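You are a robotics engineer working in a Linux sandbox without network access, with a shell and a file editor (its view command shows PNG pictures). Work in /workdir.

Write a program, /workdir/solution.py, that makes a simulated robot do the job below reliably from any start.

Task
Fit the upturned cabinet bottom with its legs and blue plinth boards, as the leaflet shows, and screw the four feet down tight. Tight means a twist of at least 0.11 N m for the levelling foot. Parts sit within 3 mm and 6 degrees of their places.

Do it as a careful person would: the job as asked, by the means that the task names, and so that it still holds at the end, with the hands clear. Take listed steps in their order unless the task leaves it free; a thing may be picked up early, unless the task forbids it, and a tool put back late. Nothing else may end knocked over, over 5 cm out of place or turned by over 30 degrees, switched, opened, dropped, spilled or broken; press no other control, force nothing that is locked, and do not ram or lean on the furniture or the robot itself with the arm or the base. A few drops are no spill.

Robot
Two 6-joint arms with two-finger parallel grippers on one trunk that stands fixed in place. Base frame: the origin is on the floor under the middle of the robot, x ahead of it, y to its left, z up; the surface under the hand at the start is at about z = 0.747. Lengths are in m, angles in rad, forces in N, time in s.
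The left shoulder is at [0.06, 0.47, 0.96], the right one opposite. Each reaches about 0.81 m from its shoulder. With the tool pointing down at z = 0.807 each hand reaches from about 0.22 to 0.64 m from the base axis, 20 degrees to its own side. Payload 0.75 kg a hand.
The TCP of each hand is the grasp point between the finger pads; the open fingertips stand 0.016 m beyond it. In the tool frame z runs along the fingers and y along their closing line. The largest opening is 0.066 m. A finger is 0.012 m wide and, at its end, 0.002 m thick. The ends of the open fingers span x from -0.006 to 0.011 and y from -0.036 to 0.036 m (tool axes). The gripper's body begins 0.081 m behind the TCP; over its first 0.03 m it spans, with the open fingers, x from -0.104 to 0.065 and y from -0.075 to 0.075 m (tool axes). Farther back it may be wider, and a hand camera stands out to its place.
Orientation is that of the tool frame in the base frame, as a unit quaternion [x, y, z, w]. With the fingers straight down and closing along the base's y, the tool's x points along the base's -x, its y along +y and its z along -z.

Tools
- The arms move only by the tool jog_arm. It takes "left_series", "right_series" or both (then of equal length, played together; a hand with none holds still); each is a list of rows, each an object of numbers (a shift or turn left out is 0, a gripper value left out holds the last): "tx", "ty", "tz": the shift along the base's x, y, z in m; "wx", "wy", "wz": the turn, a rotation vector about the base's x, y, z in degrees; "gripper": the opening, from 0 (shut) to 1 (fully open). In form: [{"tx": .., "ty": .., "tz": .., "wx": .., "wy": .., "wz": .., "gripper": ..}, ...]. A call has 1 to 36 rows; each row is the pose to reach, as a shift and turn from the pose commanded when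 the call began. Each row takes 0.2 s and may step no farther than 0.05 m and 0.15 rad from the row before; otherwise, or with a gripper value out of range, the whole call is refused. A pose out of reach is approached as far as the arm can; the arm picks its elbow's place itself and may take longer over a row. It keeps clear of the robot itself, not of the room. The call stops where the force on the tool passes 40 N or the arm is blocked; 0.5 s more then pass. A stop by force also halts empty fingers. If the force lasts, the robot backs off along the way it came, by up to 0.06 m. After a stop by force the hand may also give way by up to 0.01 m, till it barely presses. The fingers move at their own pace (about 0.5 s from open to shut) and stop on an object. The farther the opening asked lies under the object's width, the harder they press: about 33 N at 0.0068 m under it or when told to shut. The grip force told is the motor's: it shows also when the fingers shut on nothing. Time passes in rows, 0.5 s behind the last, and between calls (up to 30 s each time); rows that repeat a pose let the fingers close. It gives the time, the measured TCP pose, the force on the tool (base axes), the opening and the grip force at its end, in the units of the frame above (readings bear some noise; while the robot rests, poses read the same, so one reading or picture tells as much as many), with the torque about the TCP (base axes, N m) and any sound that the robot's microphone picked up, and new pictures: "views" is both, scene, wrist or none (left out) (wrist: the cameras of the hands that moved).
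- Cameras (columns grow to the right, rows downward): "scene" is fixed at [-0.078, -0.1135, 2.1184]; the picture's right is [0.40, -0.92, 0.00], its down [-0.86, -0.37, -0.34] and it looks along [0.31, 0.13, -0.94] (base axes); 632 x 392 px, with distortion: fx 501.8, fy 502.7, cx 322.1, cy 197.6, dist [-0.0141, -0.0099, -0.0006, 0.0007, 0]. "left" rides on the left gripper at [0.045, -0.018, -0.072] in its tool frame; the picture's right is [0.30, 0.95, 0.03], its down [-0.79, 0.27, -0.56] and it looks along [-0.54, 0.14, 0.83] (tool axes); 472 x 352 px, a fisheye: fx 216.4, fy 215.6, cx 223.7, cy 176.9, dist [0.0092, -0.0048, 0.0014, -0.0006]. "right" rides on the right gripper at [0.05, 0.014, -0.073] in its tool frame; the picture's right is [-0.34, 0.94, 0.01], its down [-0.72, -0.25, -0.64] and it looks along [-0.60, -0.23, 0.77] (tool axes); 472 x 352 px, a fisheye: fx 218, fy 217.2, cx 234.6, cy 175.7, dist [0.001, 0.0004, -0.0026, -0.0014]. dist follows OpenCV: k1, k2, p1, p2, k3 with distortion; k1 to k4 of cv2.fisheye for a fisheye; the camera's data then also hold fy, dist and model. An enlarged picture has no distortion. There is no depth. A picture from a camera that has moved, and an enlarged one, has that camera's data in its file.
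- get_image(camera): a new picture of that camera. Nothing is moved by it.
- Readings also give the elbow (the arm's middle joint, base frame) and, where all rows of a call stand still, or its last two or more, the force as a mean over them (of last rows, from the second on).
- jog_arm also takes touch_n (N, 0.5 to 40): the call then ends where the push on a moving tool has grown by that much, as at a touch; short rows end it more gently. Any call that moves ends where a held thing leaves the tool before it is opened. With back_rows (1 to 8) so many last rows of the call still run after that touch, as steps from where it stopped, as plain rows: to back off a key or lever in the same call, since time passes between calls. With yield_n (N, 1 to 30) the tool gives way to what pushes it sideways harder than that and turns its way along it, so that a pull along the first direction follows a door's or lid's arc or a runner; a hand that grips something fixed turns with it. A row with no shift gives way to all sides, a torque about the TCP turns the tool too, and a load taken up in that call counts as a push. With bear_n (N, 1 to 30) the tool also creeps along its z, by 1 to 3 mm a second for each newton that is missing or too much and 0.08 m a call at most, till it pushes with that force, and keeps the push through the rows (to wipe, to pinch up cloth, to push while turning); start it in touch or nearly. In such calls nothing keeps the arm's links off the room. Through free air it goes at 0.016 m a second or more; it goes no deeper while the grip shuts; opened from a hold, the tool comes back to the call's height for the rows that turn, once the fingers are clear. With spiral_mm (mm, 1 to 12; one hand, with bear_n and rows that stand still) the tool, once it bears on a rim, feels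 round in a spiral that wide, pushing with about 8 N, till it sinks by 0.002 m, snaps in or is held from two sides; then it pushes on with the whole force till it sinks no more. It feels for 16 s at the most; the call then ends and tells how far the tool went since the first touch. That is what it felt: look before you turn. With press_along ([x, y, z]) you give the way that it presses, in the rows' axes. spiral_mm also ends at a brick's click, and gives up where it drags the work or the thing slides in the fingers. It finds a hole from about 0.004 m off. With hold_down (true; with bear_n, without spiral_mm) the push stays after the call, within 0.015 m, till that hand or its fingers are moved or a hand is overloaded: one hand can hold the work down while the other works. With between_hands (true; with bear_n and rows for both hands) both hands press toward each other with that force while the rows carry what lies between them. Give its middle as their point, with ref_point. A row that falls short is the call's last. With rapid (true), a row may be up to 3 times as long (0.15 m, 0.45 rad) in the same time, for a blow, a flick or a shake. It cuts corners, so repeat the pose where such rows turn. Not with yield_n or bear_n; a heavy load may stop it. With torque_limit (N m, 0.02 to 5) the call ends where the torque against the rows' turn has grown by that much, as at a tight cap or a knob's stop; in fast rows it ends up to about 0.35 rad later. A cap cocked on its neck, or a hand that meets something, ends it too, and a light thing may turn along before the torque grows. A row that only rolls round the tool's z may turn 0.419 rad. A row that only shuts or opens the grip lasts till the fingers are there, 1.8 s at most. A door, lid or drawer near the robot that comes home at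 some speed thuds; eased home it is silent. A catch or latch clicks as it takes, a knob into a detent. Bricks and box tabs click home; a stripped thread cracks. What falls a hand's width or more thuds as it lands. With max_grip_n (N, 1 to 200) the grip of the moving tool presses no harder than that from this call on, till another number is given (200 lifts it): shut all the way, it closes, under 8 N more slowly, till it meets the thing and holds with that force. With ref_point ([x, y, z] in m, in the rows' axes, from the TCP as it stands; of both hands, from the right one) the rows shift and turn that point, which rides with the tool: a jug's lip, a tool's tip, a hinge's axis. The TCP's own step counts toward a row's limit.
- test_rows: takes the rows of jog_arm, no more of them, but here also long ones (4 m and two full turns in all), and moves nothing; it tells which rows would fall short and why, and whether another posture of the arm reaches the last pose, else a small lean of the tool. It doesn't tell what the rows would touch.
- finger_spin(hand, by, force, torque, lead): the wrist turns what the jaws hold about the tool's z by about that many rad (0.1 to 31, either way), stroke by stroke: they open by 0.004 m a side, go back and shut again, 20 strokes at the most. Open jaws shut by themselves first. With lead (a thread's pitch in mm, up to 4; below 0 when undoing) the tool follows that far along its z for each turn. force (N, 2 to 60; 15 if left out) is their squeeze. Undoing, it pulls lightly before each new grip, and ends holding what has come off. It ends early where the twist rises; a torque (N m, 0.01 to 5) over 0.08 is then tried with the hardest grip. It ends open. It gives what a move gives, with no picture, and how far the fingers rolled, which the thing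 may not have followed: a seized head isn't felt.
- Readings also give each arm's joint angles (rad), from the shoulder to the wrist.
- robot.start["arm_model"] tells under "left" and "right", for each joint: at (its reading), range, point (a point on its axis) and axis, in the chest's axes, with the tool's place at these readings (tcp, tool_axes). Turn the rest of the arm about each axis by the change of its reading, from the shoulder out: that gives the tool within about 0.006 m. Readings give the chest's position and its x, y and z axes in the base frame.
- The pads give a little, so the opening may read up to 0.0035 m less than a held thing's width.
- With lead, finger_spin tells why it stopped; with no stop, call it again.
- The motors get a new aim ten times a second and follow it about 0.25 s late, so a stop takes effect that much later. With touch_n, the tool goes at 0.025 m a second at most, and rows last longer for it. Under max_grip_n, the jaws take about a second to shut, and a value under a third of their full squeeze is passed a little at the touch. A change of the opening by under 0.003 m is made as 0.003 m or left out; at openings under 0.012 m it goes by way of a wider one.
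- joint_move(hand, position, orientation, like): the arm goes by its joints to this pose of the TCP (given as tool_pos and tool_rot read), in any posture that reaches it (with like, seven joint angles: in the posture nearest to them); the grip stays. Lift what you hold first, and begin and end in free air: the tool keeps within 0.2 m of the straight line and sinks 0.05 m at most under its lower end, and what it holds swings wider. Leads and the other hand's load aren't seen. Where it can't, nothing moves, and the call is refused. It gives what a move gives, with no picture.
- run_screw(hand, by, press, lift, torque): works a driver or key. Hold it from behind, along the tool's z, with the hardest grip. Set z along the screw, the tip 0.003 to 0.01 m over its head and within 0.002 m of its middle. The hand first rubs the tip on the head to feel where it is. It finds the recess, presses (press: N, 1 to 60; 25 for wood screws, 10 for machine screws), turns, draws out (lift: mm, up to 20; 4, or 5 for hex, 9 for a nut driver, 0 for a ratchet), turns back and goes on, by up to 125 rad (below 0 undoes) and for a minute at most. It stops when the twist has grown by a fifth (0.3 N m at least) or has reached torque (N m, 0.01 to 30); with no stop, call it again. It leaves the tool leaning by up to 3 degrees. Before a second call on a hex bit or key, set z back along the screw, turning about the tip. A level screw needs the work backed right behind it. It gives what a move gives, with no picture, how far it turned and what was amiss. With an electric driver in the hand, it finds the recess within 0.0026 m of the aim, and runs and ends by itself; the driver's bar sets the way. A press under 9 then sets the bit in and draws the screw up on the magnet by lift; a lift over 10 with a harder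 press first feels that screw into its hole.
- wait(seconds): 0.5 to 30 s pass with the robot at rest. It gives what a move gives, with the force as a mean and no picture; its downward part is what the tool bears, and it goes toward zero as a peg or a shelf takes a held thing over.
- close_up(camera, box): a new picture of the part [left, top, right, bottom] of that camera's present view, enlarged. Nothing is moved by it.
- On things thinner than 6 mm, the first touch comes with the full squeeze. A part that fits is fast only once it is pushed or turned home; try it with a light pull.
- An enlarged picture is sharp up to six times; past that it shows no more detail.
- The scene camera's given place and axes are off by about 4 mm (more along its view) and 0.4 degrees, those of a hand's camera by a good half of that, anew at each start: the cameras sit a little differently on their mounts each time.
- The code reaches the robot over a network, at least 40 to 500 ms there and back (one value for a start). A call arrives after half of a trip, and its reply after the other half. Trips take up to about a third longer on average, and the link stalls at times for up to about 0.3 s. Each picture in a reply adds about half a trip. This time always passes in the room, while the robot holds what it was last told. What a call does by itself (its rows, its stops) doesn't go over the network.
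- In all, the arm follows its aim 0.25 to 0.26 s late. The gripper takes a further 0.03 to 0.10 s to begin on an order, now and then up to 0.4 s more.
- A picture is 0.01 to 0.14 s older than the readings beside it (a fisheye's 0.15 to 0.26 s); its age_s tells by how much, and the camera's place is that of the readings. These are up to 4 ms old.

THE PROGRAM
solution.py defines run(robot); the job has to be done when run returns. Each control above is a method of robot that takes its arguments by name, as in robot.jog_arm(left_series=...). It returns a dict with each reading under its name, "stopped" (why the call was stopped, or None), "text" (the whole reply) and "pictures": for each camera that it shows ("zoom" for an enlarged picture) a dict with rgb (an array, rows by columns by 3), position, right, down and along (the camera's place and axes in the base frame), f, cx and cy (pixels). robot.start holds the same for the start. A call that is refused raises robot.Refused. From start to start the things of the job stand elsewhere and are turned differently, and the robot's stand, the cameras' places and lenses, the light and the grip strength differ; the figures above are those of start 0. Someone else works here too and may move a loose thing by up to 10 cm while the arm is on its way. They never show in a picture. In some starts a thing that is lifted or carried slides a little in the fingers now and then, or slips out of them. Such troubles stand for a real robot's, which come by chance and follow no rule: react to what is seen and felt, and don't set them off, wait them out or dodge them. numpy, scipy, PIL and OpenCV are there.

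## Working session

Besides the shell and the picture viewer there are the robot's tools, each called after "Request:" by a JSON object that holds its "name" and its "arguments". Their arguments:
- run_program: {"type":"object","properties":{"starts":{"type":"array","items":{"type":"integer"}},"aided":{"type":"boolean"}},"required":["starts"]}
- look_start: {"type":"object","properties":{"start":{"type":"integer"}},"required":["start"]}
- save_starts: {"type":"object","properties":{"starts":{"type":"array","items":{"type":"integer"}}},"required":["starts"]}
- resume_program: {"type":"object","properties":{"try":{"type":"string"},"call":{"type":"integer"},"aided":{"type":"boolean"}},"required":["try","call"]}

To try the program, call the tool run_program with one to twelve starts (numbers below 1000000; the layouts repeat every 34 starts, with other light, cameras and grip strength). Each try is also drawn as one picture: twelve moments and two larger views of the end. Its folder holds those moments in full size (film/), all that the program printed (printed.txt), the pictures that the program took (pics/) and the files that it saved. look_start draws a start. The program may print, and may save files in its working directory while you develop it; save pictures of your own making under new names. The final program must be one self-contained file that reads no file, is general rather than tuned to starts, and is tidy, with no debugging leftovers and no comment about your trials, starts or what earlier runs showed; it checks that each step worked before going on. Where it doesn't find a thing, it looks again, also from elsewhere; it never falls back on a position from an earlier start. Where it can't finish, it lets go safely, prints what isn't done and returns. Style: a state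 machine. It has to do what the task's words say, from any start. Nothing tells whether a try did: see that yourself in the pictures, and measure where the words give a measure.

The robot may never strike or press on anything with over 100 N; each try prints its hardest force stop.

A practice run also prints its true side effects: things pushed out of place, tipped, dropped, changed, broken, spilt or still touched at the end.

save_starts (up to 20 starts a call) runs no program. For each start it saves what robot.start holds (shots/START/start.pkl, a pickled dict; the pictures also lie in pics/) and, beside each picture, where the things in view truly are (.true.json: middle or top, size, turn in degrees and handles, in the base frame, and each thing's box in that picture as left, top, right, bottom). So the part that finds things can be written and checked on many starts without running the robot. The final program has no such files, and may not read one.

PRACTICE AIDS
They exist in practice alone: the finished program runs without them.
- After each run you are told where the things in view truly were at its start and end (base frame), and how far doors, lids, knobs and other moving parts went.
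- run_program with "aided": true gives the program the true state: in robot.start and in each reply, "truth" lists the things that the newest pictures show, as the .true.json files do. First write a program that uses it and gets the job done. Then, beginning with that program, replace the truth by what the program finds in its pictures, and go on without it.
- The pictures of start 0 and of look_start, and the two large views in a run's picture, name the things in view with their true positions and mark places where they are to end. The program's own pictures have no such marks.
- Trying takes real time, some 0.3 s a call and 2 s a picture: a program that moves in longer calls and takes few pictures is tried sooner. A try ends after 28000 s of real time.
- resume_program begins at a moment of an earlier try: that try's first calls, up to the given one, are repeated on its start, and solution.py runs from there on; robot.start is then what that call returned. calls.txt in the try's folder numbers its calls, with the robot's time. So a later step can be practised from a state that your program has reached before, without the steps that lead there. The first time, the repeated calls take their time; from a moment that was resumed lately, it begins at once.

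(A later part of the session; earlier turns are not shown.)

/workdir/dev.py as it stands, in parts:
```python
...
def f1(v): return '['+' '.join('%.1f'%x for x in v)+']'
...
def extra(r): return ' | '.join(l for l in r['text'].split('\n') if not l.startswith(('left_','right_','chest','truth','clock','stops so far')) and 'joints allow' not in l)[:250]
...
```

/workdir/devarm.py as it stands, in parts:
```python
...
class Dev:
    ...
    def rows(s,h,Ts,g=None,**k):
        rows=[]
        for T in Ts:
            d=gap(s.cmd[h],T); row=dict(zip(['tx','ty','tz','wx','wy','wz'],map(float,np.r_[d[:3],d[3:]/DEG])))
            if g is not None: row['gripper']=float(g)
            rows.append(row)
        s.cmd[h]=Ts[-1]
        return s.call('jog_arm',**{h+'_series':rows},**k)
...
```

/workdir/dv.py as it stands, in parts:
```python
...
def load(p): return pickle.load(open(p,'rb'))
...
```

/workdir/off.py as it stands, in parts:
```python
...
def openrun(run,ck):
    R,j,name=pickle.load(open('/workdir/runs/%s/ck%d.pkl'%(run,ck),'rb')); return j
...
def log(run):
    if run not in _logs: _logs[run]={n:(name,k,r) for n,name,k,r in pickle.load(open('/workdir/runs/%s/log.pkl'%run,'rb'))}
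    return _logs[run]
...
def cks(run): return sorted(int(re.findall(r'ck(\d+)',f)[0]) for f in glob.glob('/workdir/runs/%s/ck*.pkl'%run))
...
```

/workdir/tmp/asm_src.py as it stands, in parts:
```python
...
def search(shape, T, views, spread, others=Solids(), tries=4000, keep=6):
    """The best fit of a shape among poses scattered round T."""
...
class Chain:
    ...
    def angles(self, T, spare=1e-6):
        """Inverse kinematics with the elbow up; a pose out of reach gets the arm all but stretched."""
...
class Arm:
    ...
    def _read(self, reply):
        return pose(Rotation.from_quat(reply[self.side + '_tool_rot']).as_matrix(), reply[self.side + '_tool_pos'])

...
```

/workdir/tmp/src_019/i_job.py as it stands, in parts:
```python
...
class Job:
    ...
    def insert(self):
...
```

```bash
cd /workdir && cat > tt.py <<'EOF'
import sys,re,glob
d=glob.glob('/workdir/runs/%s*'%sys.argv[1])[0] if '_' in sys.argv[1] else None
a,b=map(int,sys.argv[2:4]); n=0
for l in open(d+'/trace.txt'):
    m=re.search(r'#(\d+)',l)
    if m: n=int(m[1])
    if a<=n<=b: print(re.sub(r' t=\d+ real=\d+','',l.strip())[:160])
EOF
python tt.py 031_start35 529 635; echo; python tt.py 031_start48 472 560
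```

```text
CARRY #529
see short 0.75 140 [0.5 -0.0 -1.3 0.3 -0.1 0.0] #533
see work 0.63 1827 [0.8 0.1 0.3 -0.1 -0.1 0.1] #533
ENTER #533
hover 76.7 [1.0 1.1 74.7 -0.0 -0.1 0.1] F [3.2 -1.4 2.2] #534
see short 0.73 140 [0.0 0.0 0.1 -0.0 -0.1 0.0] #536
see work 0.62 1865 [0.1 0.0 -0.4 -0.0 0.1 -0.0] #536
opening [0.0 0.2 0.0 -0.0 -0.0 0.0]
hover 73.2 [-0.4 0.7 73.8 0.1 0.1 -0.0] F [-3.3 0.5 1.2] #537
press 4 to 61.7 [0.1 -0.4 61.0 -0.0 -0.2 -0.1] F [2.7 -1.2 2.3] load 0.7 #541
SEAT #541
press 4 to 0.0 [0.4 -0.0 16.5 0.2 -0.0 0.3] F [-10.1 3.6 5.4] load 5.0 #556
see short 0.20 139 [-0.2 -0.0 -0.2 -0.1 -0.1 -0.1] #558
see short 0.35 54 [1.2 -2.2 -2.9 16.7 20.5 0.1] #558
see work 0.48 1347 [0.4 -0.1 -0.3 -0.1 -0.0 0.1] #558
see work 0.49 1320 [1.7 -1.2 -0.1 0.0 0.0 -0.3] #558
press 8 to 0.0 [0.4 -1.0 16.5 -0.1 -0.1 -0.1] F [-7.4 1.3 8.3] load 8.6 #560
see short 0.25 108 [0.5 -0.9 -4.5 -0.8 -1.6 0.2] #562
see short 0.37 81 [7.2 -4.9 0.9 16.8 21.7 -0.9] #562
see work 0.43 1338 [0.2 -0.1 0.3 -0.0 -0.0 0.0] #562
see work 0.44 1346 [-0.1 0.3 0.3 -0.0 -0.0 0.3] #562
press 14 to 0.0 [0.5 -1.4 16.4 -0.2 -0.2 0.1] F [-7.8 3.6 12.8] load 14.3 #564
see short 0.21 110 [0.5 -0.8 -3.3 -0.8 -1.4 0.2] #566
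see short 0.32 67 [4.9 -4.0 2.1 17.1 21.1 0.1] #566
see work 0.44 1330 [0.1 -0.2 0.4 -0.0 -0.0 0.0] #566
see work 0.44 1328 [-0.2 0.1 0.4 -0.1 -0.1 0.1] #566
BACK_OUT #566
ENTER #568
hover 76.7 [0.5 -1.1 80.2 -0.2 -0.2 -0.4] F [-8.4 4.4 -1.0] #569
see short 0.15 148 [5.6 -3.6 -1.2 1.0 1.6 0.4] #571
see short 0.35 94 [6.1 -4.2 -0.2 16.0 20.3 -1.0] #571
see work 0.61 1863 [0.5 0.5 0.5 0.0 -0.1 0.0] #571
opening [0.0 -0.0 0.0 -0.0 -0.0 0.0]
hover 73.2 [-0.8 -0.5 74.2 -0.3 0.0 -0.0] F [4.4 -2.4 2.0] #572
press 4 to 61.7 [0.1 1.8 58.9 0.6 -0.1 -0.1] F [0.7 -1.4 1.0] load 0.7 #577
SEAT #577
press 4 to 0.0 [0.1 1.2 22.5 0.1 0.1 0.2] F [-4.1 2.1 1.9] load 4.7 #586
see short 0.22 129 [1.1 -1.1 -2.6 -0.3 -0.7 0.1] #588
see short 0.40 60 [1.8 -3.0 1.9 17.5 20.5 0.3] #588
see work 0.58 1411 [0.5 0.2 -0.5 -0.0 0.0 -0.0] #588
press 8 to 0.0 [0.3 -0.4 16.6 -0.2 -0.1 -0.0] F [5.0 -1.6 9.0] load 8.6 #591
see short 0.24 143 [0.1 -0.2 -0.8 0.0 0.1 -0.0] #593
see short 0.30 58 [1.2 -2.3 -0.1 18.3 22.6 0.1] #593
see work 0.51 1327 [0.5 -0.3 0.2 0.0 -0.0 -0.0] #593
press 14 to 0.0 [0.1 -0.6 16.3 -0.4 -0.0 0.2] F [-5.6 1.6 11.5] load 14.3 #595
see short 0.23 140 [-0.0 -0.1 -0.6 -0.1 -0.1 -0.0] #597
see short 0.31 108 [5.6 -2.7 -0.4 8.3 13.1 -0.5] #597
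see work 0.51 1318 [0.3 -0.3 0.1 0.0 -0.0 -0.1] #597
BACK_OUT #597
ENTER #599
hover 76.7 [-0.8 -1.8 81.0 -0.4 -0.2 -0.4] F [-4.7 1.3 -0.1] #600
see short 0.15 144 [5.7 -3.7 -0.0 1.4 2.2 0.5] #602
see short 0.24 124 [12.0 -6.6 -3.1 9.6 13.0 -0.6] #602
see work 0.61 1844 [0.3 0.5 0.1 0.0 0.0 0.2] #602
opening [0.0 -0.1 0.0 -0.0 -0.0 0.0]
hover 73.2 [0.1 -1.0 74.2 -0.4 0.1 -0.3] F [-2.7 0.9 2.0] #603
press 4 to 61.7 [0.4 0.4 61.0 0.2 -0.0 0.1] F [2.1 -0.4 2.9] load 1.3 #608
SEAT #608
press 4 to 0.0 [-0.0 -0.1 16.7 -0.1 -0.0 0.1] F [4.6 -1.9 6.0] load 5.1 #618
see short 0.26 145 [6.0 -3.7 -0.2 0.1 0.2 0.3] #620
see short 0.23 139 [-0.4 -0.2 0.2 -0.3 0.3 0.3] #620
see work 0.54 1352 [0.0 1.2 -0.2 0.0 0.1 0.3] #620
press 8 to 0.0 [-0.9 -1.0 16.8 -0.3 0.1 0.2] F [3.8 -1.3 8.8] load 8.1 #621
see short 0.29 117 [0.4 -0.8 -3.5 -0.8 -1.8 0.4] #623
see short 0.41 112 [1.1 -1.1 6.3 18.5 26.7 -1.2] #623
see work 0.54 1316 [0.0 0.1 0.0 0.0 0.0 0.1] #623
press 14 to 0.0 [-0.8 -1.0 16.8 -0.1 0.0 0.0] F [2.3 -1.9 12.2] load 14.6 #626
see short 0.26 120 [0.1 -0.6 -3.0 -1.0 -1.9 0.3] #628
see short 0.28 61 [0.0 -1.8 -0.1 18.7 23.8 0.2] #628
see work 0.53 1321 [0.3 -0.1 0.0 0.0 -0.0 -0.0] #628
BACK_OUT #628
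ENTER #630
hover 76.7 [0.9 -2.3 82.2 -0.4 -0.5 -0.7] F [1.6 -1.0 2.4] #631
see short 0.13 140 [-0.1 0.1 0.0 0.0 -0.1 0.1] #633
see short 0.25 71 [-1.1 -0.7 5.6 18.5 22.2 -0.6] #633
see work 0.61 1875 [0.8 0.2 0.3 0.0 -0.1 0.1] #633
opening [-0.0 0.1 0.0 -0.0 -0.0 0.2]
hover 73.2 [-0.6 0.2 74.2 -0.2 0.0 -0.2] F [-1.1 0.4 1.2] #634

see work 0.63 1234 [0.9 0.6 1.3 0.2 -0.1 -0.3] #472
see short 0.87 188 [-0.5 -0.5 -2.3 0.1 -0.7 0.0] #472
misfit [0.9 0.2 -0.9 0.4 -0.6 0.1] True
CHOOSE #472
APPROACH #472 right short board right cost 0.2 final True lean 8/8 at [342.4 -279.6 797.0]
see short 0.89 124 [2.2 -0.8 -1.6 -0.2 0.5 1.0] #476
see short 0.85 145 [-0.3 -0.3 0.9 -0.1 0.1 -0.1] #478
GRASP #478
grip 0.0 -> 10.9 F [-0.5 -0.8 2.7] [0.2 0.6 0.2 0.0 0.1 -0.2]
CARRY #480
see short 0.71 78 [0.4 0.2 -0.7 -0.4 -0.7 -0.2] #484
see work 0.58 2267 [0.3 0.3 -0.8 0.1 0.1 -0.2] #484
ENTER #484
hover 77.0 [0.0 -1.5 76.9 -0.0 -0.0 0.2] F [-3.5 -4.0 0.3] #485
see short 0.65 78 [0.0 0.0 -0.1 -0.1 -0.1 0.1] #487
see work 0.58 2234 [0.1 -0.4 0.2 0.1 0.0 -0.0] #487
opening [-0.0 -0.5 0.0 0.0 0.0 0.0]
hover 73.5 [-0.2 0.4 74.1 0.1 0.0 -0.0] F [1.4 1.4 2.4] #488
press 4 to 62.0 [0.4 0.6 61.5 -0.1 0.1 -0.1] F [-9.2 -10.3 1.6] load 2.9 #494
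SEAT #494
press 4 to 0.0 [0.8 -0.4 25.6 -0.2 -0.1 0.0] F [4.7 5.3 11.7] load 5.2 #511
see short 0.40 77 [0.4 0.2 -0.7 0.1 -0.1 -0.1] #513
see short 0.45 76 [3.7 0.5 -5.1 -1.2 -2.0 -1.2] #513
see work 0.39 1389 [1.6 -0.4 1.2 0.1 -0.4 -0.2] #513
see work 0.40 1378 [1.5 -0.4 1.1 0.2 -0.5 0.0] #513
press 8 to 0.0 [0.5 -1.7 25.3 -0.4 -0.3 -0.3] F [-1.1 -2.6 9.3] load 8.9 #514
see short 0.38 74 [1.7 0.3 -1.9 -0.1 0.2 -0.3] #516
see short 0.48 78 [3.3 0.4 -4.8 -1.1 -2.2 -1.2] #516
see work 0.38 1410 [1.6 -0.6 1.1 0.2 -0.3 -0.3] #516
see work 0.38 1445 [1.5 -0.8 0.5 0.2 -0.3 -0.5] #516
BACK_OUT #516
ENTER #518
hover 77.0 [0.7 0.8 80.3 -0.5 -0.4 -0.6] F [0.6 0.6 2.2] #519
see short 0.56 73 [-0.5 -0.2 2.8 0.5 1.6 0.4] #521
see work 0.59 2353 [0.2 0.1 -0.5 0.1 0.1 0.1] #521
opening [0.0 -0.5 0.0 0.0 0.0 0.0]
hover 73.5 [-0.0 -0.6 75.1 -0.2 -0.0 0.3] F [1.6 1.9 3.0] #522
press 4 to 62.0 [-1.0 1.8 58.8 0.4 0.2 -0.3] F [2.5 2.1 1.7] load 0.0 #526
SEAT #526
press 4 to 0.0 [-1.1 -0.9 24.8 0.1 0.3 -0.1] F [3.2 3.1 8.1] load 5.2 #535
see short 0.39 73 [0.1 0.1 -0.3 0.1 -0.1 -0.1] #537
see short 0.44 85 [-1.6 0.7 -1.2 -0.4 -3.5 -0.9] #537
see work 0.39 1468 [1.1 -0.2 0.9 0.0 -0.2 -0.1] #537
see work 0.39 1502 [-3.2 -1.1 0.6 0.1 -0.1 -1.4] #537
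press 8 to 0.0 [-0.6 -1.1 24.8 0.1 0.2 -0.1] F [2.5 0.4 9.2] load 9.0 #538
see short 0.39 74 [0.1 0.1 -0.3 0.1 -0.1 -0.1] #540
see short 0.44 85 [-1.5 0.5 -1.0 -0.3 -3.7 -0.9] #540
see work 0.39 1484 [1.4 -0.1 1.0 0.0 -0.3 -0.1] #540
see work 0.38 1488 [1.4 -0.1 0.9 -0.0 -0.1 -0.2] #540
press 14 to 0.0 [-0.3 -1.2 24.5 0.1 0.2 -0.2] F [-3.3 -5.3 13.8] load 14.6 #542
see short 0.38 74 [0.1 0.1 -0.2 0.1 -0.0 -0.1] #544
see short 0.44 85 [-1.4 0.5 -0.7 -0.5 -4.0 -0.9] #544
see work 0.38 1486 [1.6 -0.1 0.8 0.0 -0.3 -0.1] #544
see work 0.38 1503 [-2.7 -1.1 0.7 0.2 -0.1 -1.3] #544
BACK_OUT #544
ENTER #546
hover 77.0 [-1.4 0.3 80.7 -0.4 -0.2 -0.3] F [1.5 0.9 2.0] #547
see short 0.56 73 [-0.3 0.1 1.0 0.2 0.8 0.2] #549
see work 0.62 2288 [0.0 0.3 -0.1 0.0 0.0 0.1] #549
opening [0.1 0.4 0.0 0.0 0.0 -0.0]
hover 73.5 [0.5 0.0 72.7 0.1 0.1 -0.0] F [-3.2 -4.4 0.1] #550
press 4 to 62.0 [-0.8 2.3 59.8 0.5 0.3 0.1] F [2.0 2.9 2.4] load 0.2 #554
SEAT #554
```

```bash
cd /workdir && cat sh.py; ls runs/031_start35/s5[3-7]* runs/031_start48/s48[47]* runs/031_start48/s51[36]* | tr '\n' ' '; python sh.py 031_start35 3 500 s536 s558 s571; cp tmp/m.png tmp/m1.png;  python sh.py 031_start48 3 500 s487 s513
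```

```text
import sys,glob
from PIL import Image,ImageDraw
d=glob.glob('/workdir/runs/'+sys.argv[1]+'*')[0]; cols=int(sys.argv[2]); size=int(sys.argv[3])
fs=[f for p in sys.argv[4:] for f in sorted(glob.glob(d+'/'+p+'*'))if f[-3:] in('jpg','png')]
W=Image.new('RGB',(size*cols,size*((len(fs)+cols-1)//cols)))
for i,f in enumerate(fs):
    im=Image.open(f).convert('RGB'); s=size/max(im.size); im=im.resize((int(im.width*s),int(im.height*s)),Image.LANCZOS); ImageDraw.Draw(im).text((3,3),f.split('/')[-1],fill=(255,255,0)); W.paste(im,(i%cols*size,i//cols*size))
W.save('/workdir/tmp/m.png')
runs/031_start35/s533_131_short.jpg runs/031_start35/s533_132_work.jpg runs/031_start35/s536_133_short.jpg runs/031_start35/s536_134_work.jpg runs/031_start35/s558_135_short.jpg runs/031_start35/s558_136_short.jpg runs/031_start35/s558_137_work.jpg runs/031_start35/s558_138_work.jpg runs/031_start35/s562_139_short.jpg runs/031_start35/s562_140_short.jpg runs/031_start35/s562_141_work.jpg runs/031_start35/s562_142_work.jpg runs/031_start35/s566_143_short.jpg runs/031_start35/s566_144_short.jpg runs/031_start35/s566_145_work.jpg runs/031_start35/s566_146_work.jpg runs/031_start35/s571_147_short.jpg runs/031_start35/s571_148_short.jpg runs/031_start35/s571_149_work.jpg runs/031_start48/s484_128_short.jpg runs/031_start48/s484_129_work.jpg runs/031_start48/s487_130_short.jpg runs/031_start48/s487_131_work.jpg runs/031_start48/s513_132_short.jpg runs/031_start48/s513_133_short.jpg runs/031_start48/s513_134_work.jpg runs/031_start48/s513_135_work.jpg runs/031_start48/s516_136_short.jpg runs/031_start48/s516_137_short.jpg runs/031_start48/s516_138_work.jpg runs/031_start48/s516_139_work.jpg 
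```

View /workdir/tmp/m1.png

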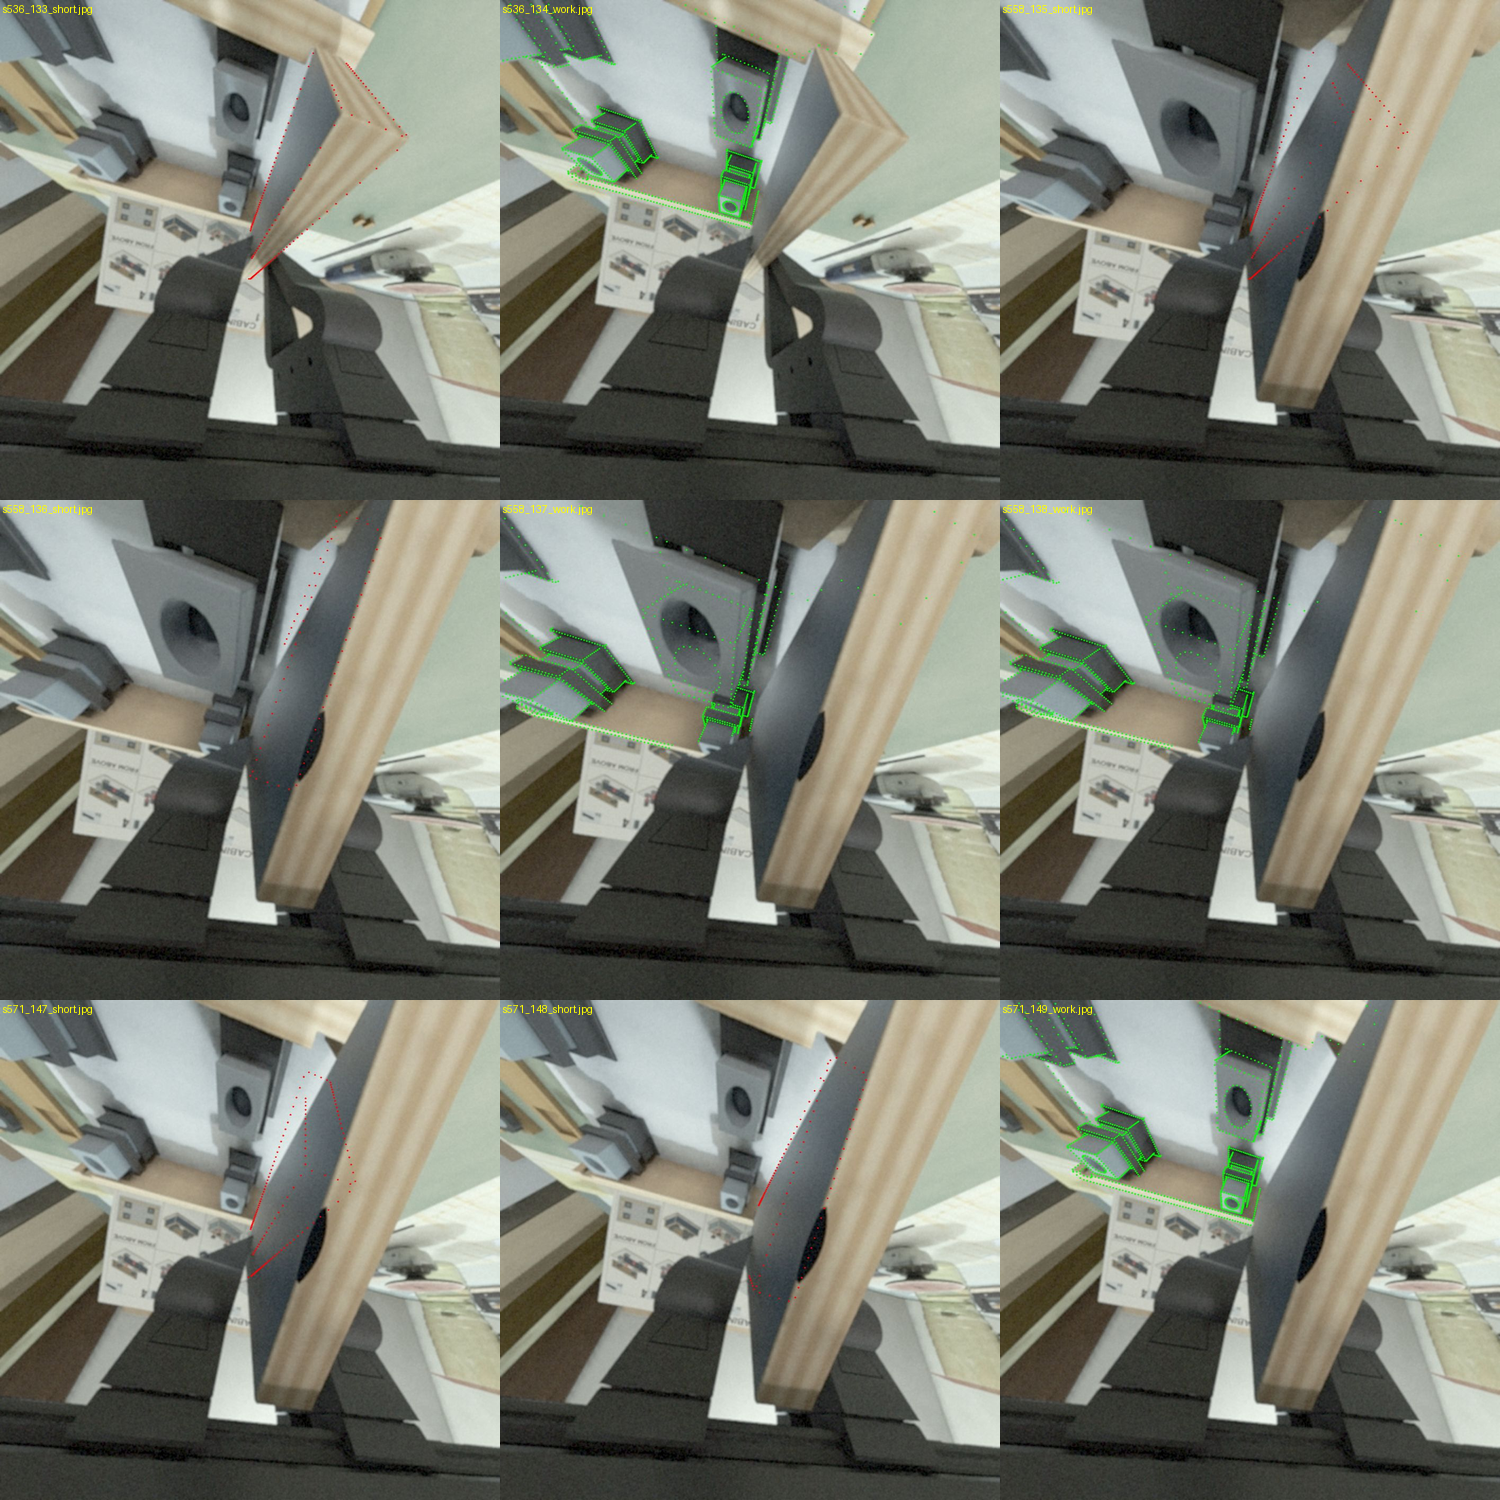

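View /workdir/tmp/m.png

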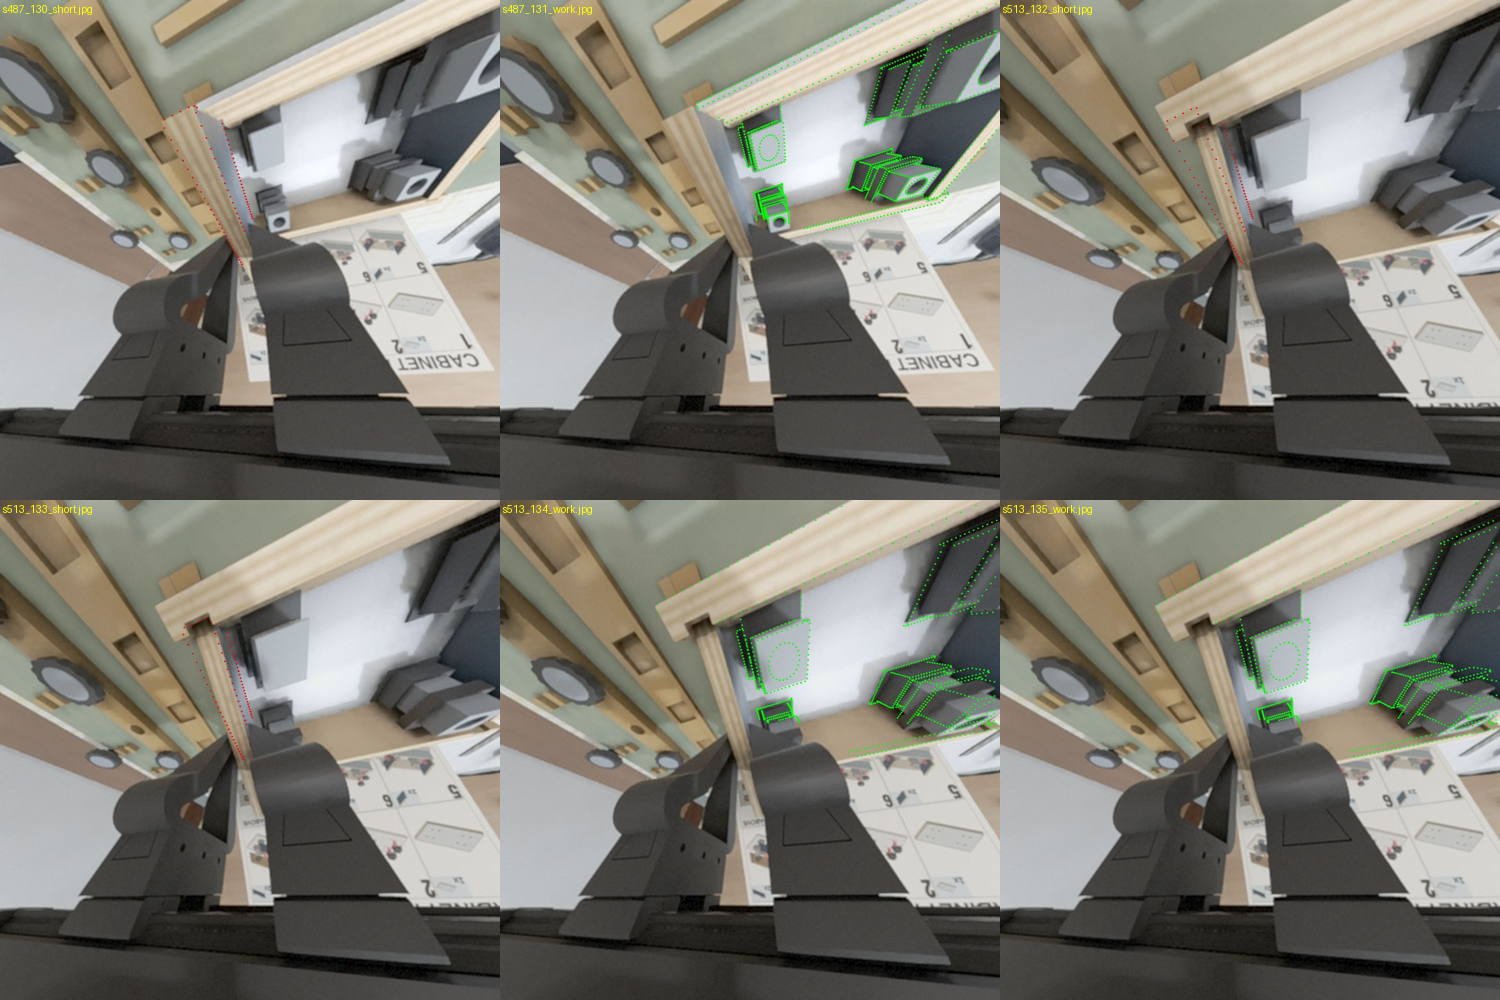

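```bash
cd /workdir && python tt.py 031_start35 36 104 | grep -v "^[A-Z]"; echo; python tt.py 031_start56 668 756 | grep -v "^CHOOSE\|^GRASP\|^RELEASE\|^SCREW"
```

```text
see socket 0.74 177 [1.5 -0.3 -3.0 -0.7 -0.4 0.2] #37
see panel 0.84 213 [2.5 -2.0 -0.3 -0.2 0.3 -0.0] #37
hover 17.9 [-0.1 1.2 15.4 0.4 -0.0 -0.1] F [-9.0 5.4 1.3] #38
see socket 0.67 178 [0.2 -0.1 -0.0 -0.1 -0.3 0.0] #40
see panel 0.82 114 [-0.1 -0.4 -0.2 -0.1 0.1 0.0] #40
opening [-0.0 0.0 -0.0 0.0 0.0 0.0]
hover 14.4 [0.0 -0.3 13.7 0.0 0.0 -0.3] F [1.3 -1.6 2.0] #42
press 8 to 2.9 [-0.3 -1.6 8.4 -0.4 -0.0 0.2] F [0.0 -0.2 9.9] load 8.5 #48
hover 17.9 [0.9 1.9 19.1 0.2 -0.0 0.2] F [-13.3 7.6 0.1] #51
see socket 0.70 178 [-0.1 -0.0 -0.0 0.0 0.1 0.0] #53
see panel 0.84 124 [0.1 -0.0 -0.2 -0.0 0.1 0.0] #53
opening [-0.0 0.0 -0.0 0.0 0.0 0.0]
hover 14.4 [-0.5 -0.4 11.4 -0.3 -0.0 0.2] F [4.1 -4.1 0.2] #55
press 9 to 2.9 [-0.3 -0.2 8.7 -0.0 0.0 0.0] F [-0.2 0.3 5.8] load 9.3 #61
hover 17.9 [0.9 0.4 20.4 0.0 -0.0 -0.0] F [-9.7 5.1 1.2] #64
see socket 0.70 178 [-0.1 0.1 0.1 -0.0 0.1 -0.0] #66
see panel 0.83 147 [0.2 -0.4 -0.3 -0.0 0.1 -0.0] #66
opening [-0.0 0.0 -0.0 0.0 0.0 0.0]
hover 14.4 [-0.8 -0.9 12.8 -0.1 0.2 0.0] F [-5.2 1.8 1.5] #70
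press 10 to 2.9 [0.1 -0.4 8.6 -0.0 0.1 0.4] F [-7.9 4.7 9.8] load 10.3 #77
hover 17.9 [-0.3 0.6 20.5 0.0 0.0 0.1] F [-6.5 3.2 1.0] #80
see socket 0.70 178 [-0.0 0.0 0.1 -0.1 0.1 0.1] #82
see panel 0.81 148 [0.2 -0.3 -0.1 -0.0 0.0 -0.0] #82
opening [-0.0 0.0 -0.0 0.0 0.0 0.0]
hover 14.4 [0.1 -0.3 12.1 0.2 0.2 -0.1] F [-0.2 0.3 1.7] #83
press 11 to 2.9 [-0.5 0.3 8.6 -0.1 -0.1 -0.3] F [-6.8 4.2 9.8] load 11.5 #91
hover 17.9 [-0.9 1.4 18.8 0.1 0.1 0.1] F [1.8 -2.4 2.6] #94
see socket 0.69 178 [0.0 -0.1 0.0 -0.1 0.0 -0.1] #96
see panel 0.86 141 [0.1 -0.1 -0.4 0.0 0.1 -0.0] #96
opening [-0.0 0.0 -0.0 0.0 0.0 0.0]
hover 14.4 [-0.4 0.9 13.6 0.1 0.2 -0.1] F [3.8 -2.6 1.3] #97
press 12 to 2.9 [1.1 -0.9 1.4 0.0 -0.1 0.3] F [-6.5 4.7 3.5] load 3.4 #103

see foot 0.77 168 [0.0 0.1 -0.5 -0.2 -0.0 -3.9] #668
see work 0.67 2044 [0.1 1.5 0.7 0.0 -0.2 0.2] #668
ENTER #668
hover 29.3 [-5.7 1.0 30.1 -0.3 -0.4 -0.4] F [0.9 -0.1 1.7] #669
see foot 0.74 172 [-0.2 -0.2 0.0 -0.1 -0.0 -3.9] #671
see work 0.66 1862 [0.0 0.5 0.4 0.0 -0.1 0.2] #671
opening [0.3 -0.0 0.0 0.0 0.0 0.0]
hover 21.3 [-1.4 -0.7 17.1 0.2 0.3 0.2] F [4.0 3.7 1.2] #672
see foot 0.75 168 [0.0 0.1 -0.0 0.0 0.2 -3.8] #674
see work 0.61 1539 [-0.0 0.7 0.3 0.0 -0.1 0.1] #674
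hover 17.8 [0.7 0.5 18.4 0.0 0.1 -0.2] F [-4.4 -6.8 1.8] #675
press 4 to 8.3 [0.7 1.2 13.3 0.1 0.0 0.2] F [-3.3 -5.3 4.5] load 4.4 #680
hover 17.8 [-0.1 -0.1 18.9 -0.1 0.0 -0.1] F [2.2 2.3 2.0] #683
press 4 to 6.3 [-0.0 0.1 7.9 0.0 -0.1 -0.0] F [-6.0 -8.5 4.9] load 4.2 #689
CENTRE #689
centred [0.3 0.1 7.9 0.0 -0.1 -0.0] F [-6.0 -8.5 4.9]
wind 2 rows, turned before 0 left [-0.1 1.1 0.0 -0.0 -0.3 0.4] F [-6.7 -10.8 4.2] M [0.01 0.03 0.07] w38.6 h 7.8
grip 48.7 -> 48.7 F [7.2 10.2 -0.4]
APPROACH #693 far right foot left cost 0.0 final True lean 22/22 at [541.1 61.7 845.0]
see work 0.70 1229 [0.9 0.9 0.8 0.0 -0.2 0.1] #698
see foot 0.68 187 [0.9 -0.9 -0.1 -0.4 0.6 -4.0] #699
see foot 0.69 186 [-0.2 0.8 -0.2 0.3 0.1 -3.7] #702
grip 0.0 -> 38.6 F [-6.6 5.7 1.0] [-1.1 -0.1 -7.7 0.1 0.5 -0.2]
CENTRE #705
centred [1.5 -0.1 7.7 0.6 -0.1 -0.2] F [-6.6 5.7 1.0]
wind 13 rows, turned before 16 left [0.4 0.0 0.1 -0.2 -0.3 -0.2] F [-12.3 9.1 3.6] M [0.08 0.05 0.09] w38.6 h 6.9
grip 48.7 -> 48.4 F [6.6 -4.0 0.2]
APPROACH #709 far right foot left cost 0.0 final True lean 22/22 at [541.7 60.4 844.4]
see work 0.70 1219 [0.8 1.2 0.8 -0.0 -0.0 0.2] #711
see foot 0.71 188 [0.3 0.5 -1.0 0.1 0.5 -3.0] #712
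see foot 0.67 187 [0.3 0.3 0.3 0.3 0.0 -2.7] #716
APPROACH #719 far right foot left cost 0.0 final True lean 22/23 at [542.3 61.2 843.7]
see work 0.68 1213 [0.3 0.6 0.2 -0.0 0.0 0.1] #721
see foot 0.69 187 [-0.2 -0.3 0.2 -0.4 0.2 -2.9] #722
see foot 0.70 186 [0.2 0.4 0.1 0.3 -0.0 -2.7] #725
APPROACH #728 far right foot left cost 0.0 final True lean 22/23 at [542.3 61.3 844.0]
see work 0.69 1211 [0.8 0.7 0.7 -0.1 -0.1 0.1] #730
see foot 0.70 187 [-0.3 -0.3 -0.5 -0.2 0.2 -3.0] #731
see foot 0.66 187 [-0.3 0.5 0.9 -0.0 -0.3 -2.9] #735
grip 0.0 -> 38.6 F [7.4 -8.1 -0.3] [-0.3 -1.0 0.7 0.2 -0.3 0.4]
CENTRE #737
centred [0.4 -0.6 7.4 0.4 0.0 0.4] F [7.4 -8.1 -0.3]
wind 13 rows, turned before 120 left [-0.7 0.0 0.2 0.2 -0.1 -0.1] F [-11.5 8.1 2.8] M [0.05 0.09 0.11] w38.6 h 6.7
grip 48.7 -> 48.7 F [-11.5 8.0 -0.9]
APPROACH #741 far right foot left cost 0.0 final True lean 22/23 at [540.6 60.3 844.1]
see work 0.68 1230 [1.1 0.9 0.6 -0.1 -0.1 0.2] #743
see foot 0.71 186 [0.9 0.8 -1.4 -0.2 0.3 -3.3] #744
see foot 0.70 186 [0.1 0.2 0.3 0.1 0.0 -3.1] #747
grip 0.0 -> 38.3 F [-11.3 9.8 1.7] [0.4 1.8 -0.5 0.3 0.2 0.4]
CENTRE #749
centred [1.3 0.7 5.1 0.2 -0.3 -0.1] F [11.7 -11.9 -1.2]
wind 13 rows, turned before 224 left [1.1 0.1 -0.1 0.4 0.3 0.4] F [-11.5 7.8 0.0] M [-0.02 -0.13  0.14] w38.3 h 5.0
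grip 48.7 -> 49.0 F [-3.2 1.4 0.1]
!! #754 left hand out of reach, approached as far as the arm can: row 4 (row 4: the arm is stretched; short by 0.012 m and 0.017 rad)
APPROACH #754 near left foot right cost 3.7 final False lean 0/0 at [571.4 -269.6 758.1]
```

```bash
cd /workdir && python tt.py 031_start56 941 1060 | grep -v "^CHOOSE\|^GRASP\|^RELEASE\|^SCREW\|^CENTRE\|see work"; echo;  python tt.py 031_start88 765 850 | grep -v "^CHOOSE\|^GRASP\|^RELEASE\|^SCREW\|^CENTRE\|see work" | head -40
```

```text
see foot 0.70 360 [0.7 -0.0 0.4 0.1 0.3 8.8] #941
TRUE flB(-0.1,2.0,-0.8) nlB(-0.8,1.4,-0.8) lsB(-0.3,0.3,-0.8) rsB(-0.5,3.1,-0.8) flF(0.3,-0.4,-0.6) frF(-0.0,5.4,5.4)t4 nlF(-0.3,0.2,3.4) nrF(-0.9,2.9,4.4)t3
misfit [0.4 0.2 1.2 0.2 0.3 -1.0] True
APPROACH #941 far right foot left cost 0.0 final True lean 22/23 at [543.1 59.9 851.3]
see foot 0.60 186 [-8.1 1.7 -5.3 -0.5 -1.4 0.7] #944
see foot 0.65 186 [0.0 1.1 -1.1 0.1 -1.4 0.7] #948
grip 0.0 -> 38.9 F [4.4 -3.9 0.4] [1.6 -1.6 -0.4 -0.1 -0.2 0.1]
centred [-1.3 1.4 10.8 -0.2 0.1 -0.6] F [-11.8 11.4 -1.5]
wind 13 rows, turned before 327 left [-0.7 0.7 -1.5 0.0 0.4 -0.1] F [-12.5 8.2 1.9] M [0.04 0.03 0.07] w38.9 h 5.5
grip 48.7 -> 48.7 F [-1.3 1.0 -0.5]
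APPROACH #955 far right foot left cost 0.0 final True lean 22/23 at [540.4 61.0 842.5]
see foot 0.69 188 [0.7 0.3 0.5 -0.2 -0.1 -0.5] #958
see foot 0.70 187 [-0.1 -0.0 -0.4 0.3 0.0 -0.5] #962
grip 0.0 -> 37.7 F [6.4 -5.5 5.5] [1.9 -0.5 -1.5 -0.0 -0.4 0.2]
centred [-0.1 0.0 5.5 0.2 0.2 0.2] F [6.4 -5.5 5.5]
wind 13 rows, turned before 432 left [-1.5 -0.2 -0.4 0.3 -0.3 -0.3] F [2.6 -1.3 6.9] M [0.3  0.36 0.06] w37.7 h 4.3
grip 48.7 -> 48.7 F [3.5 -2.5 -0.2]
APPROACH #968 far right foot left cost 0.0 final True lean 23/22 at [539.6 60.5 841.4]
see foot 0.68 188 [2.0 0.3 -0.1 -0.4 0.7 0.1] #971
see foot 0.68 186 [0.0 0.0 -0.0 0.2 0.1 0.2] #973
grip 0.0 -> 38.9 F [-0.9 0.7 0.6] [-0.1 2.1 -0.8 0.2 -0.1 -0.2]
centred [1.5 0.0 7.6 0.1 -0.3 0.2] F [-11.0 12.0 -1.6]
wind 13 rows, turned before 536 left [0.6 -0.7 -0.7 0.0 0.1 -0.3] F [-10.5 6.5 0.6] M [-0.05 -0.22  0.11] w38.9 h 2.7
grip 48.7 -> 49.0 F [-1.2 2.0 0.8]
APPROACH #980 far right foot left cost 0.0 final True lean 23/23 at [542.1 59.4 844.5]
see foot 0.72 186 [-1.2 0.9 -3.9 -0.4 0.3 2.2] #983
see foot 0.68 186 [0.3 0.5 -0.2 0.2 -0.3 2.1] #987
grip 0.0 -> 38.0 F [-2.3 1.6 1.0] [1.2 0.2 -0.6 0.0 -0.1 0.2]
centred [0.3 0.1 3.3 0.2 0.2 0.2] F [-2.3 1.6 1.0]
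wind 13 rows, turned before 640 left [-0.8 0.4 -0.4 -0.1 -0.2 0.2] F [-11.4 6.5 2.5] M [ 0.03 -0.01  0.13] w38.0 h 2.1
grip 48.7 -> 49.0 F [4.7 -3.6 -0.4]
APPROACH #993 far right foot left cost 0.0 final True lean 23/22 at [540.4 60.8 839.1]
see foot 0.70 188 [0.8 -0.4 0.7 -0.7 0.3 1.9] #996
see foot 0.71 187 [0.0 0.2 -0.3 0.6 0.1 2.3] #999
grip 0.0 -> 38.6 F [-4.7 3.3 0.1] [-0.0 -0.3 -0.2 0.0 -0.1 0.1]
centred [-0.1 -0.0 2.4 0.2 0.4 0.1] F [-4.7 3.3 0.1]
wind 20 rows, turned before 744 left [-0.7 -1.0 -0.2 -0.2 -0.1 0.1] F [-12.7 7.3 3.7] M [0.08 0.08 0.15] w38.6 h 1.4
grip 48.7 -> 48.7 F [13.5 -9.2 1.6]
APPROACH #1006 far right foot left cost 0.0 final True lean 23/22 at [540.8 59.4 840.9]
see foot 0.72 188 [0.2 1.8 -2.3 -0.8 0.6 3.1] #1009
see foot 0.69 188 [-0.4 0.6 0.1 0.8 0.2 3.2] #1013
grip 0.0 -> 38.0 F [-8.7 9.0 -0.1] [0.1 0.1 -0.2 0.1 0.5 -0.5]
centred [1.3 1.0 1.6 0.6 0.2 -0.5] F [-8.7 9.0 -0.1]
wind 26 rows, turned before 852 left [-0.3 -0.0 -0.1 0.2 -0.3 0.3] F [-12.5 7.3 4.1] M [0.05 0.02 0.19] w38.0 h 0.6
grip 48.7 -> 49.0 F [5.3 -2.7 -1.4]
APPROACH #1020 far right foot left cost 0.0 final True lean 23/22 at [541.0 60.2 837.7]
see foot 0.70 188 [1.0 0.4 -0.9 -0.3 0.5 4.9] #1023
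see foot 0.69 188 [-0.2 0.5 0.6 0.1 0.1 4.7] #1027
APPROACH #1030 far right foot left cost 0.0 final True lean 23/23 at [541.8 61.1 837.4]
see foot 0.69 188 [-0.2 -0.3 0.1 -0.1 0.2 4.9] #1033
see foot 0.69 188 [-0.1 -0.1 0.3 0.1 0.1 5.1] #1037
!! #1039 stopped in row 5 (left hand): the arm was blocked; the commanded pose is now the measured one
!! #1040 left hand out of reach, approached as far as the arm can: row 1 (row 1: joint 2, 3 at its end (1 is at the shoulder); short by 0.009 m and 0.0 rad)
APPROACH #1040 far right foot left cost 0.0 final True lean 23/23 at [541.6 60.7 837.7]
see foot 0.71 188 [0.1 -0.4 -0.4 0.1 0.0 5.2] #1043
see foot 0.70 188 [0.1 0.7 0.3 0.1 -0.0 5.0] #1047
APPROACH #1050 far right foot left cost 0.0 final True lean 23/23 at [541.8 61.0 837.7]
see foot 0.70 188 [-0.3 -0.4 -0.0 0.1 -0.0 5.1] #1053
see foot 0.70 188 [0.0 0.0 0.0 0.1 -0.0 5.2] #1057
!! #1058 stopped in row 6 (left hand): the arm was blocked; the commanded pose is now the measured one
!! #1059 left hand out of reach, approached as far as the arm can: row 1 (row 1: joint 2, 3 at its end (1 is at the shoulder); short by 0.009 m and 0.0 rad)
APPROACH #1059 far right foot left cost 0.0 final True lean 23/23 at [541.5 60.6 837.7]

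APPROACH #765 near right foot right cost 0.6 final True lean 0/0 at [381.1 -311.1 775.3]
see foot 0.53 171 [1.6 -0.4 -0.1 0.9 -0.3 4.7] #769
INSPECT #769
found {'foot': 1} foot 7.8 (382,-311,771) t0
APPROACH #775 near right foot right cost 0.7 final True lean 0/0 at [382.6 -311.0 771.7]
see foot 0.59 172 [0.3 -0.2 3.3 1.3 -0.2 -0.2] #777
see foot 0.51 170 [0.1 -0.1 -0.1 1.2 0.1 1.2] #779
INSPECT #779
found {'foot': 1} foot 6.6 (382,-311,772) t1
APPROACH #785 near right foot right cost 0.7 final True lean 1/0 at [382.3 -311.5 772.9]
see foot 0.44 164 [0.9 1.3 0.6 0.4 -0.1 1.7] #788
INSPECT #788
found {'foot': 1} foot 5.5 (383,-311,771) t0
APPROACH #794 near right foot right cost 0.8 final True lean 0/0 at [383.3 -311.3 771.6]
see foot 0.41 165 [-0.2 0.4 1.0 0.0 0.4 2.8] #797
INSPECT #797
found {'foot': 1} foot 4.8 (383,-311,771) t0
APPROACH #803 near right foot right cost 2.3 final True lean 23/23 at [383.2 -311.7 771.7]
see foot 0.41 178 [-0.4 0.1 2.3 0.4 0.3 0.2] #805
INSPECT #805
found {'foot': 1} foot 3.8 (382,-311,770) t0
APPROACH #811 near right foot right cost 2.4 final True lean 15/15 at [382.9 -311.7 770.5]
see foot 0.75 128 [0.3 0.7 4.2 0.8 -0.5 1.8] #813
see foot 0.70 128 [0.2 0.3 -0.1 0.6 -0.5 1.3] #815
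grip 0.0 -> 39.4 F [2.5 2.4 6.4] [-0.3 -0.5 0.3 -0.4 0.0 -0.3]
CARRY #817
see foot 0.55 119 [-0.2 0.0 -0.5 -1.7 0.8 1.8] #822
see foot 0.81 118 [-0.7 -1.5 -1.4 -9.0 3.0 1.2] #822
ENTER #822
hover 29.3 [0.9 1.0 28.2 0.2 0.2 -0.3] F [1.5 1.0 3.4] #823
see foot 0.87 118 [-0.1 -0.1 -0.1 -0.8 0.2 1.3] #825
opening [-0.3 0.0 0.0 0.0 0.0 0.0]
hover 21.3 [0.2 0.4 20.4 0.3 -0.1 0.1] F [1.4 0.7 2.7] #826
see foot 0.85 117 [0.0 -0.1 -0.1 -0.0 -0.1 1.4] #828
hover 17.8 [0.4 -1.0 18.0 -0.3 0.0 0.2] F [1.0 0.3 3.8] #829
press 4 to 8.3 [1.7 -0.8 13.9 -0.2 -0.3 0.2] F [-0.1 1.2 6.7] load 4.9 #832
hover 18.4 [-0.2 0.5 19.4 0.0 0.1 -0.1] F [1.6 0.3 2.0] #835
press 4 to 6.9 [0.9 0.3 9.9 0.1 -0.1 0.3] F [-4.9 -3.0 7.2] load 4.7 #840
centred [0.7 0.4 9.9 0.1 -0.1 0.3] F [-4.9 -3.0 7.2]
wind 2 rows, turned before 0 left [0.0 1.4 -0.3 0.3 0.1 0.1] F [5.9 5.1 2.0] M [0.01 0.1  0.09] w39.0 h 9.5
```

```bash
cd /workdir && cat > tmp/q12.py <<'EOF'
import sys; sys.path.insert(0,'/workdir')
from off import *
run=sys.argv[1]; L=log(run); j=openrun(run,cks(run)[3]); 
for n in eval(sys.argv[2]):
    name,k,r=L[n]
    if name!='jog_arm': continue
    side='left' if 'left_series' in k else 'right'; a=j.arms[side]; T=a._read(r); rows=k[side+'_series']
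    print(n,side[0],len(rows),f1([rows[-1][x]*1e3 for x in('tx','ty','tz')]),f1(T[:3,3]*1e3),np.array(r[side+'_joint angles']),'bend %.2f'%a.chain.angles(T)[2],f1(r[side+'_force']),extra(r)[-95:])
EOF
python tmp/q12.py 031_start56 "[*range(710,720),*range(1031,1043)]"; grep -n "\^\|out of reach" runs/031_start56/trace.txt | sed -n 8,16p | cut -c1-200; python -c "
import pickle; s=pickle.load(open('/workdir/shots/0/start.pkl','rb')); print(s['arm_model']['left']['range'])"
```

```text
710 l 22 [-7.4 0.2 6.9] [538.1 57.1 905.9] [ 0.81  1.05  0.    0.41 -0.33  1.47  1.07] bend 0.22 [-4.2 5.6 -2.5] 
713 l 6 [7.0 4.0 -2.1] [543.4 56.3 908.1] [ 0.81  1.06  0.    0.38 -0.32  1.46  1.08] bend 0.18 [5.5 -5.4 1.3] 
714 l 6 [-1.7 0.4 -12.1] [541.1 57.3 889.6] [ 0.81  1.08  0.    0.4  -0.32  1.46  1.08] bend 0.21 [7.7 -10.0 -0.1] 
715 l 6 [0.3 -0.5 4.5] [540.4 57.4 890.2] [ 0.81  1.08  0.    0.4  -0.32  1.46  1.09] bend 0.21 [10.3 -11.4 -0.6] 
717 l 4 [1.8 -1.3 -29.9] [541.3 57.1 859.8] [ 0.81  1.07  0.    0.53 -0.33  1.35  1.12] bend 0.33 [11.8 -12.3 -2.1] 
718 l 1 [-1.2 -5.1 9.7] [543.1 55.5 873.8] [ 0.81  1.06  0.    0.5  -0.33  1.36  1.12] bend 0.31 [-0.2 1.6 -1.9] 
719 l 5 [-3.9 3.4 38.8] [539.4 57.8 909.1] [ 0.81  1.06  0.    0.39 -0.32  1.49  1.07] bend 0.21 [-1.7 1.4 -3.0] 
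1031 l 3 [1.2 -1.5 9.7] [540.8 55.2 896.1] [ 0.8   1.25  0.    0.04 -0.29  1.64  1.01] bend 0.17 [6.2 -7.2 3.6] 
1034 l 6 [4.1 4.4 -8.7] [540.8 55.2 896.1] [ 0.8   1.25  0.    0.04 -0.29  1.64  1.01] bend 0.17 [6.2 -6.4 3.9] 
1035 l 6 [-0.2 0.7 -6.7] [540.8 55.2 896.1] [ 0.8   1.25  0.    0.04 -0.29  1.64  1.01] bend 0.17 [7.1 -6.8 3.6] 
1036 l 6 [-0.2 0.7 -6.7] [540.8 55.2 896.1] [ 0.8   1.25  0.    0.04 -0.29  1.64  1.01] bend 0.17 [7.0 -7.6 3.9] 
1038 l 5 [-3.1 -4.6 -38.5] [540.8 55.2 896.1] [ 0.8   1.25  0.    0.04 -0.29  1.64  1.01] bend 0.17 [7.0 -6.8 4.1] 
1039 l 5 [0.8 -0.5 -39.3] [540.6 55.0 896.0] [ 0.8   1.25  0.    0.04 -0.29  1.64  1.01] bend 0.16 [-4.0 3.6 -0.7] stopped in row 5 (left hand): the arm was blocked; the commanded pose is now the measured one
1040 l 5 [-7.5 9.1 39.1] [539.6 56.0 893.4] [ 0.8   1.25  0.    0.04 -0.29  1.64  1.01] bend 0.16 [3.9 -4.2 1.4]  can: row 1 (row 1: joint 2, 3 at its end (1 is at the shoulder); short by 0.009 m and 0.0 rad)
1041 l 3 [1.2 -3.3 12.5] [543.2 54.0 898.7] [ 0.81  1.18  0.    0.18 -0.33  1.56  1.03] bend 0.05 [1.0 0.2 -3.5] 
890:     !! #1158 left hand out of reach, approached as far as the arm can: row 1 (row 1: joint 2, 3 at its end (1 is at the shoulder); short by 0.009 m and 0.0 rad)
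908:     !! #1181 left hand out of reach, approached as far as the arm can: row 1 (row 1: joint 2, 3 at its end (1 is at the shoulder); short by 0.007 m and 0.035 rad)
909:     !! #1182 left hand out of reach, approached as far as the arm can: row 1 (row 1: joint 2, 3 at its end (1 is at the shoulder); short by 0.007 m and 0.017 rad)
910:     !! #1183 left hand out of reach, approached as far as the arm can: row 1 (row 1: joint 2, 3 at its end (1 is at the shoulder); short by 0.011 m and 0.017 rad)
913:     !! #1185 left hand out of reach, approached as far as the arm can: row 1 (row 1: joint 2, 3 at its end (1 is at the shoulder); short by 0.006 m and 0.0 rad)
914:     !! #1186 left hand out of reach, approached as far as the arm can: row 1 (row 1: joint 2, 3 at its end (1 is at the shoulder); short by 0.007 m and 0.0 rad)
917:     !! #1188 left hand out of reach, approached as far as the arm can: row 2 (row 2: joint 2, 3 at its end (1 is at the shoulder); short by 0.007 m and 0.0 rad)
920:     !! #1191 left hand out of reach, approached as far as the arm can: row 2 (row 2: joint 3 at its end (1 is at the shoulder); short by 0.01 m and 0.017 rad)
921:     !! #1192 left hand out of reach, approached as far as the arm can: row 1 (row 1: joint 2, 3 at its end (1 is at the shoulder); short by 0.005 m and 0.0 rad)
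[[-3.05433, 3.05433], [-1.81514, 1.22173], [0.0, 0.0], [0.03491, 3.10669], [-3.05433, 3.05433], [-1.8326, 2.19911], [-3.05433, 3.05433]]
```

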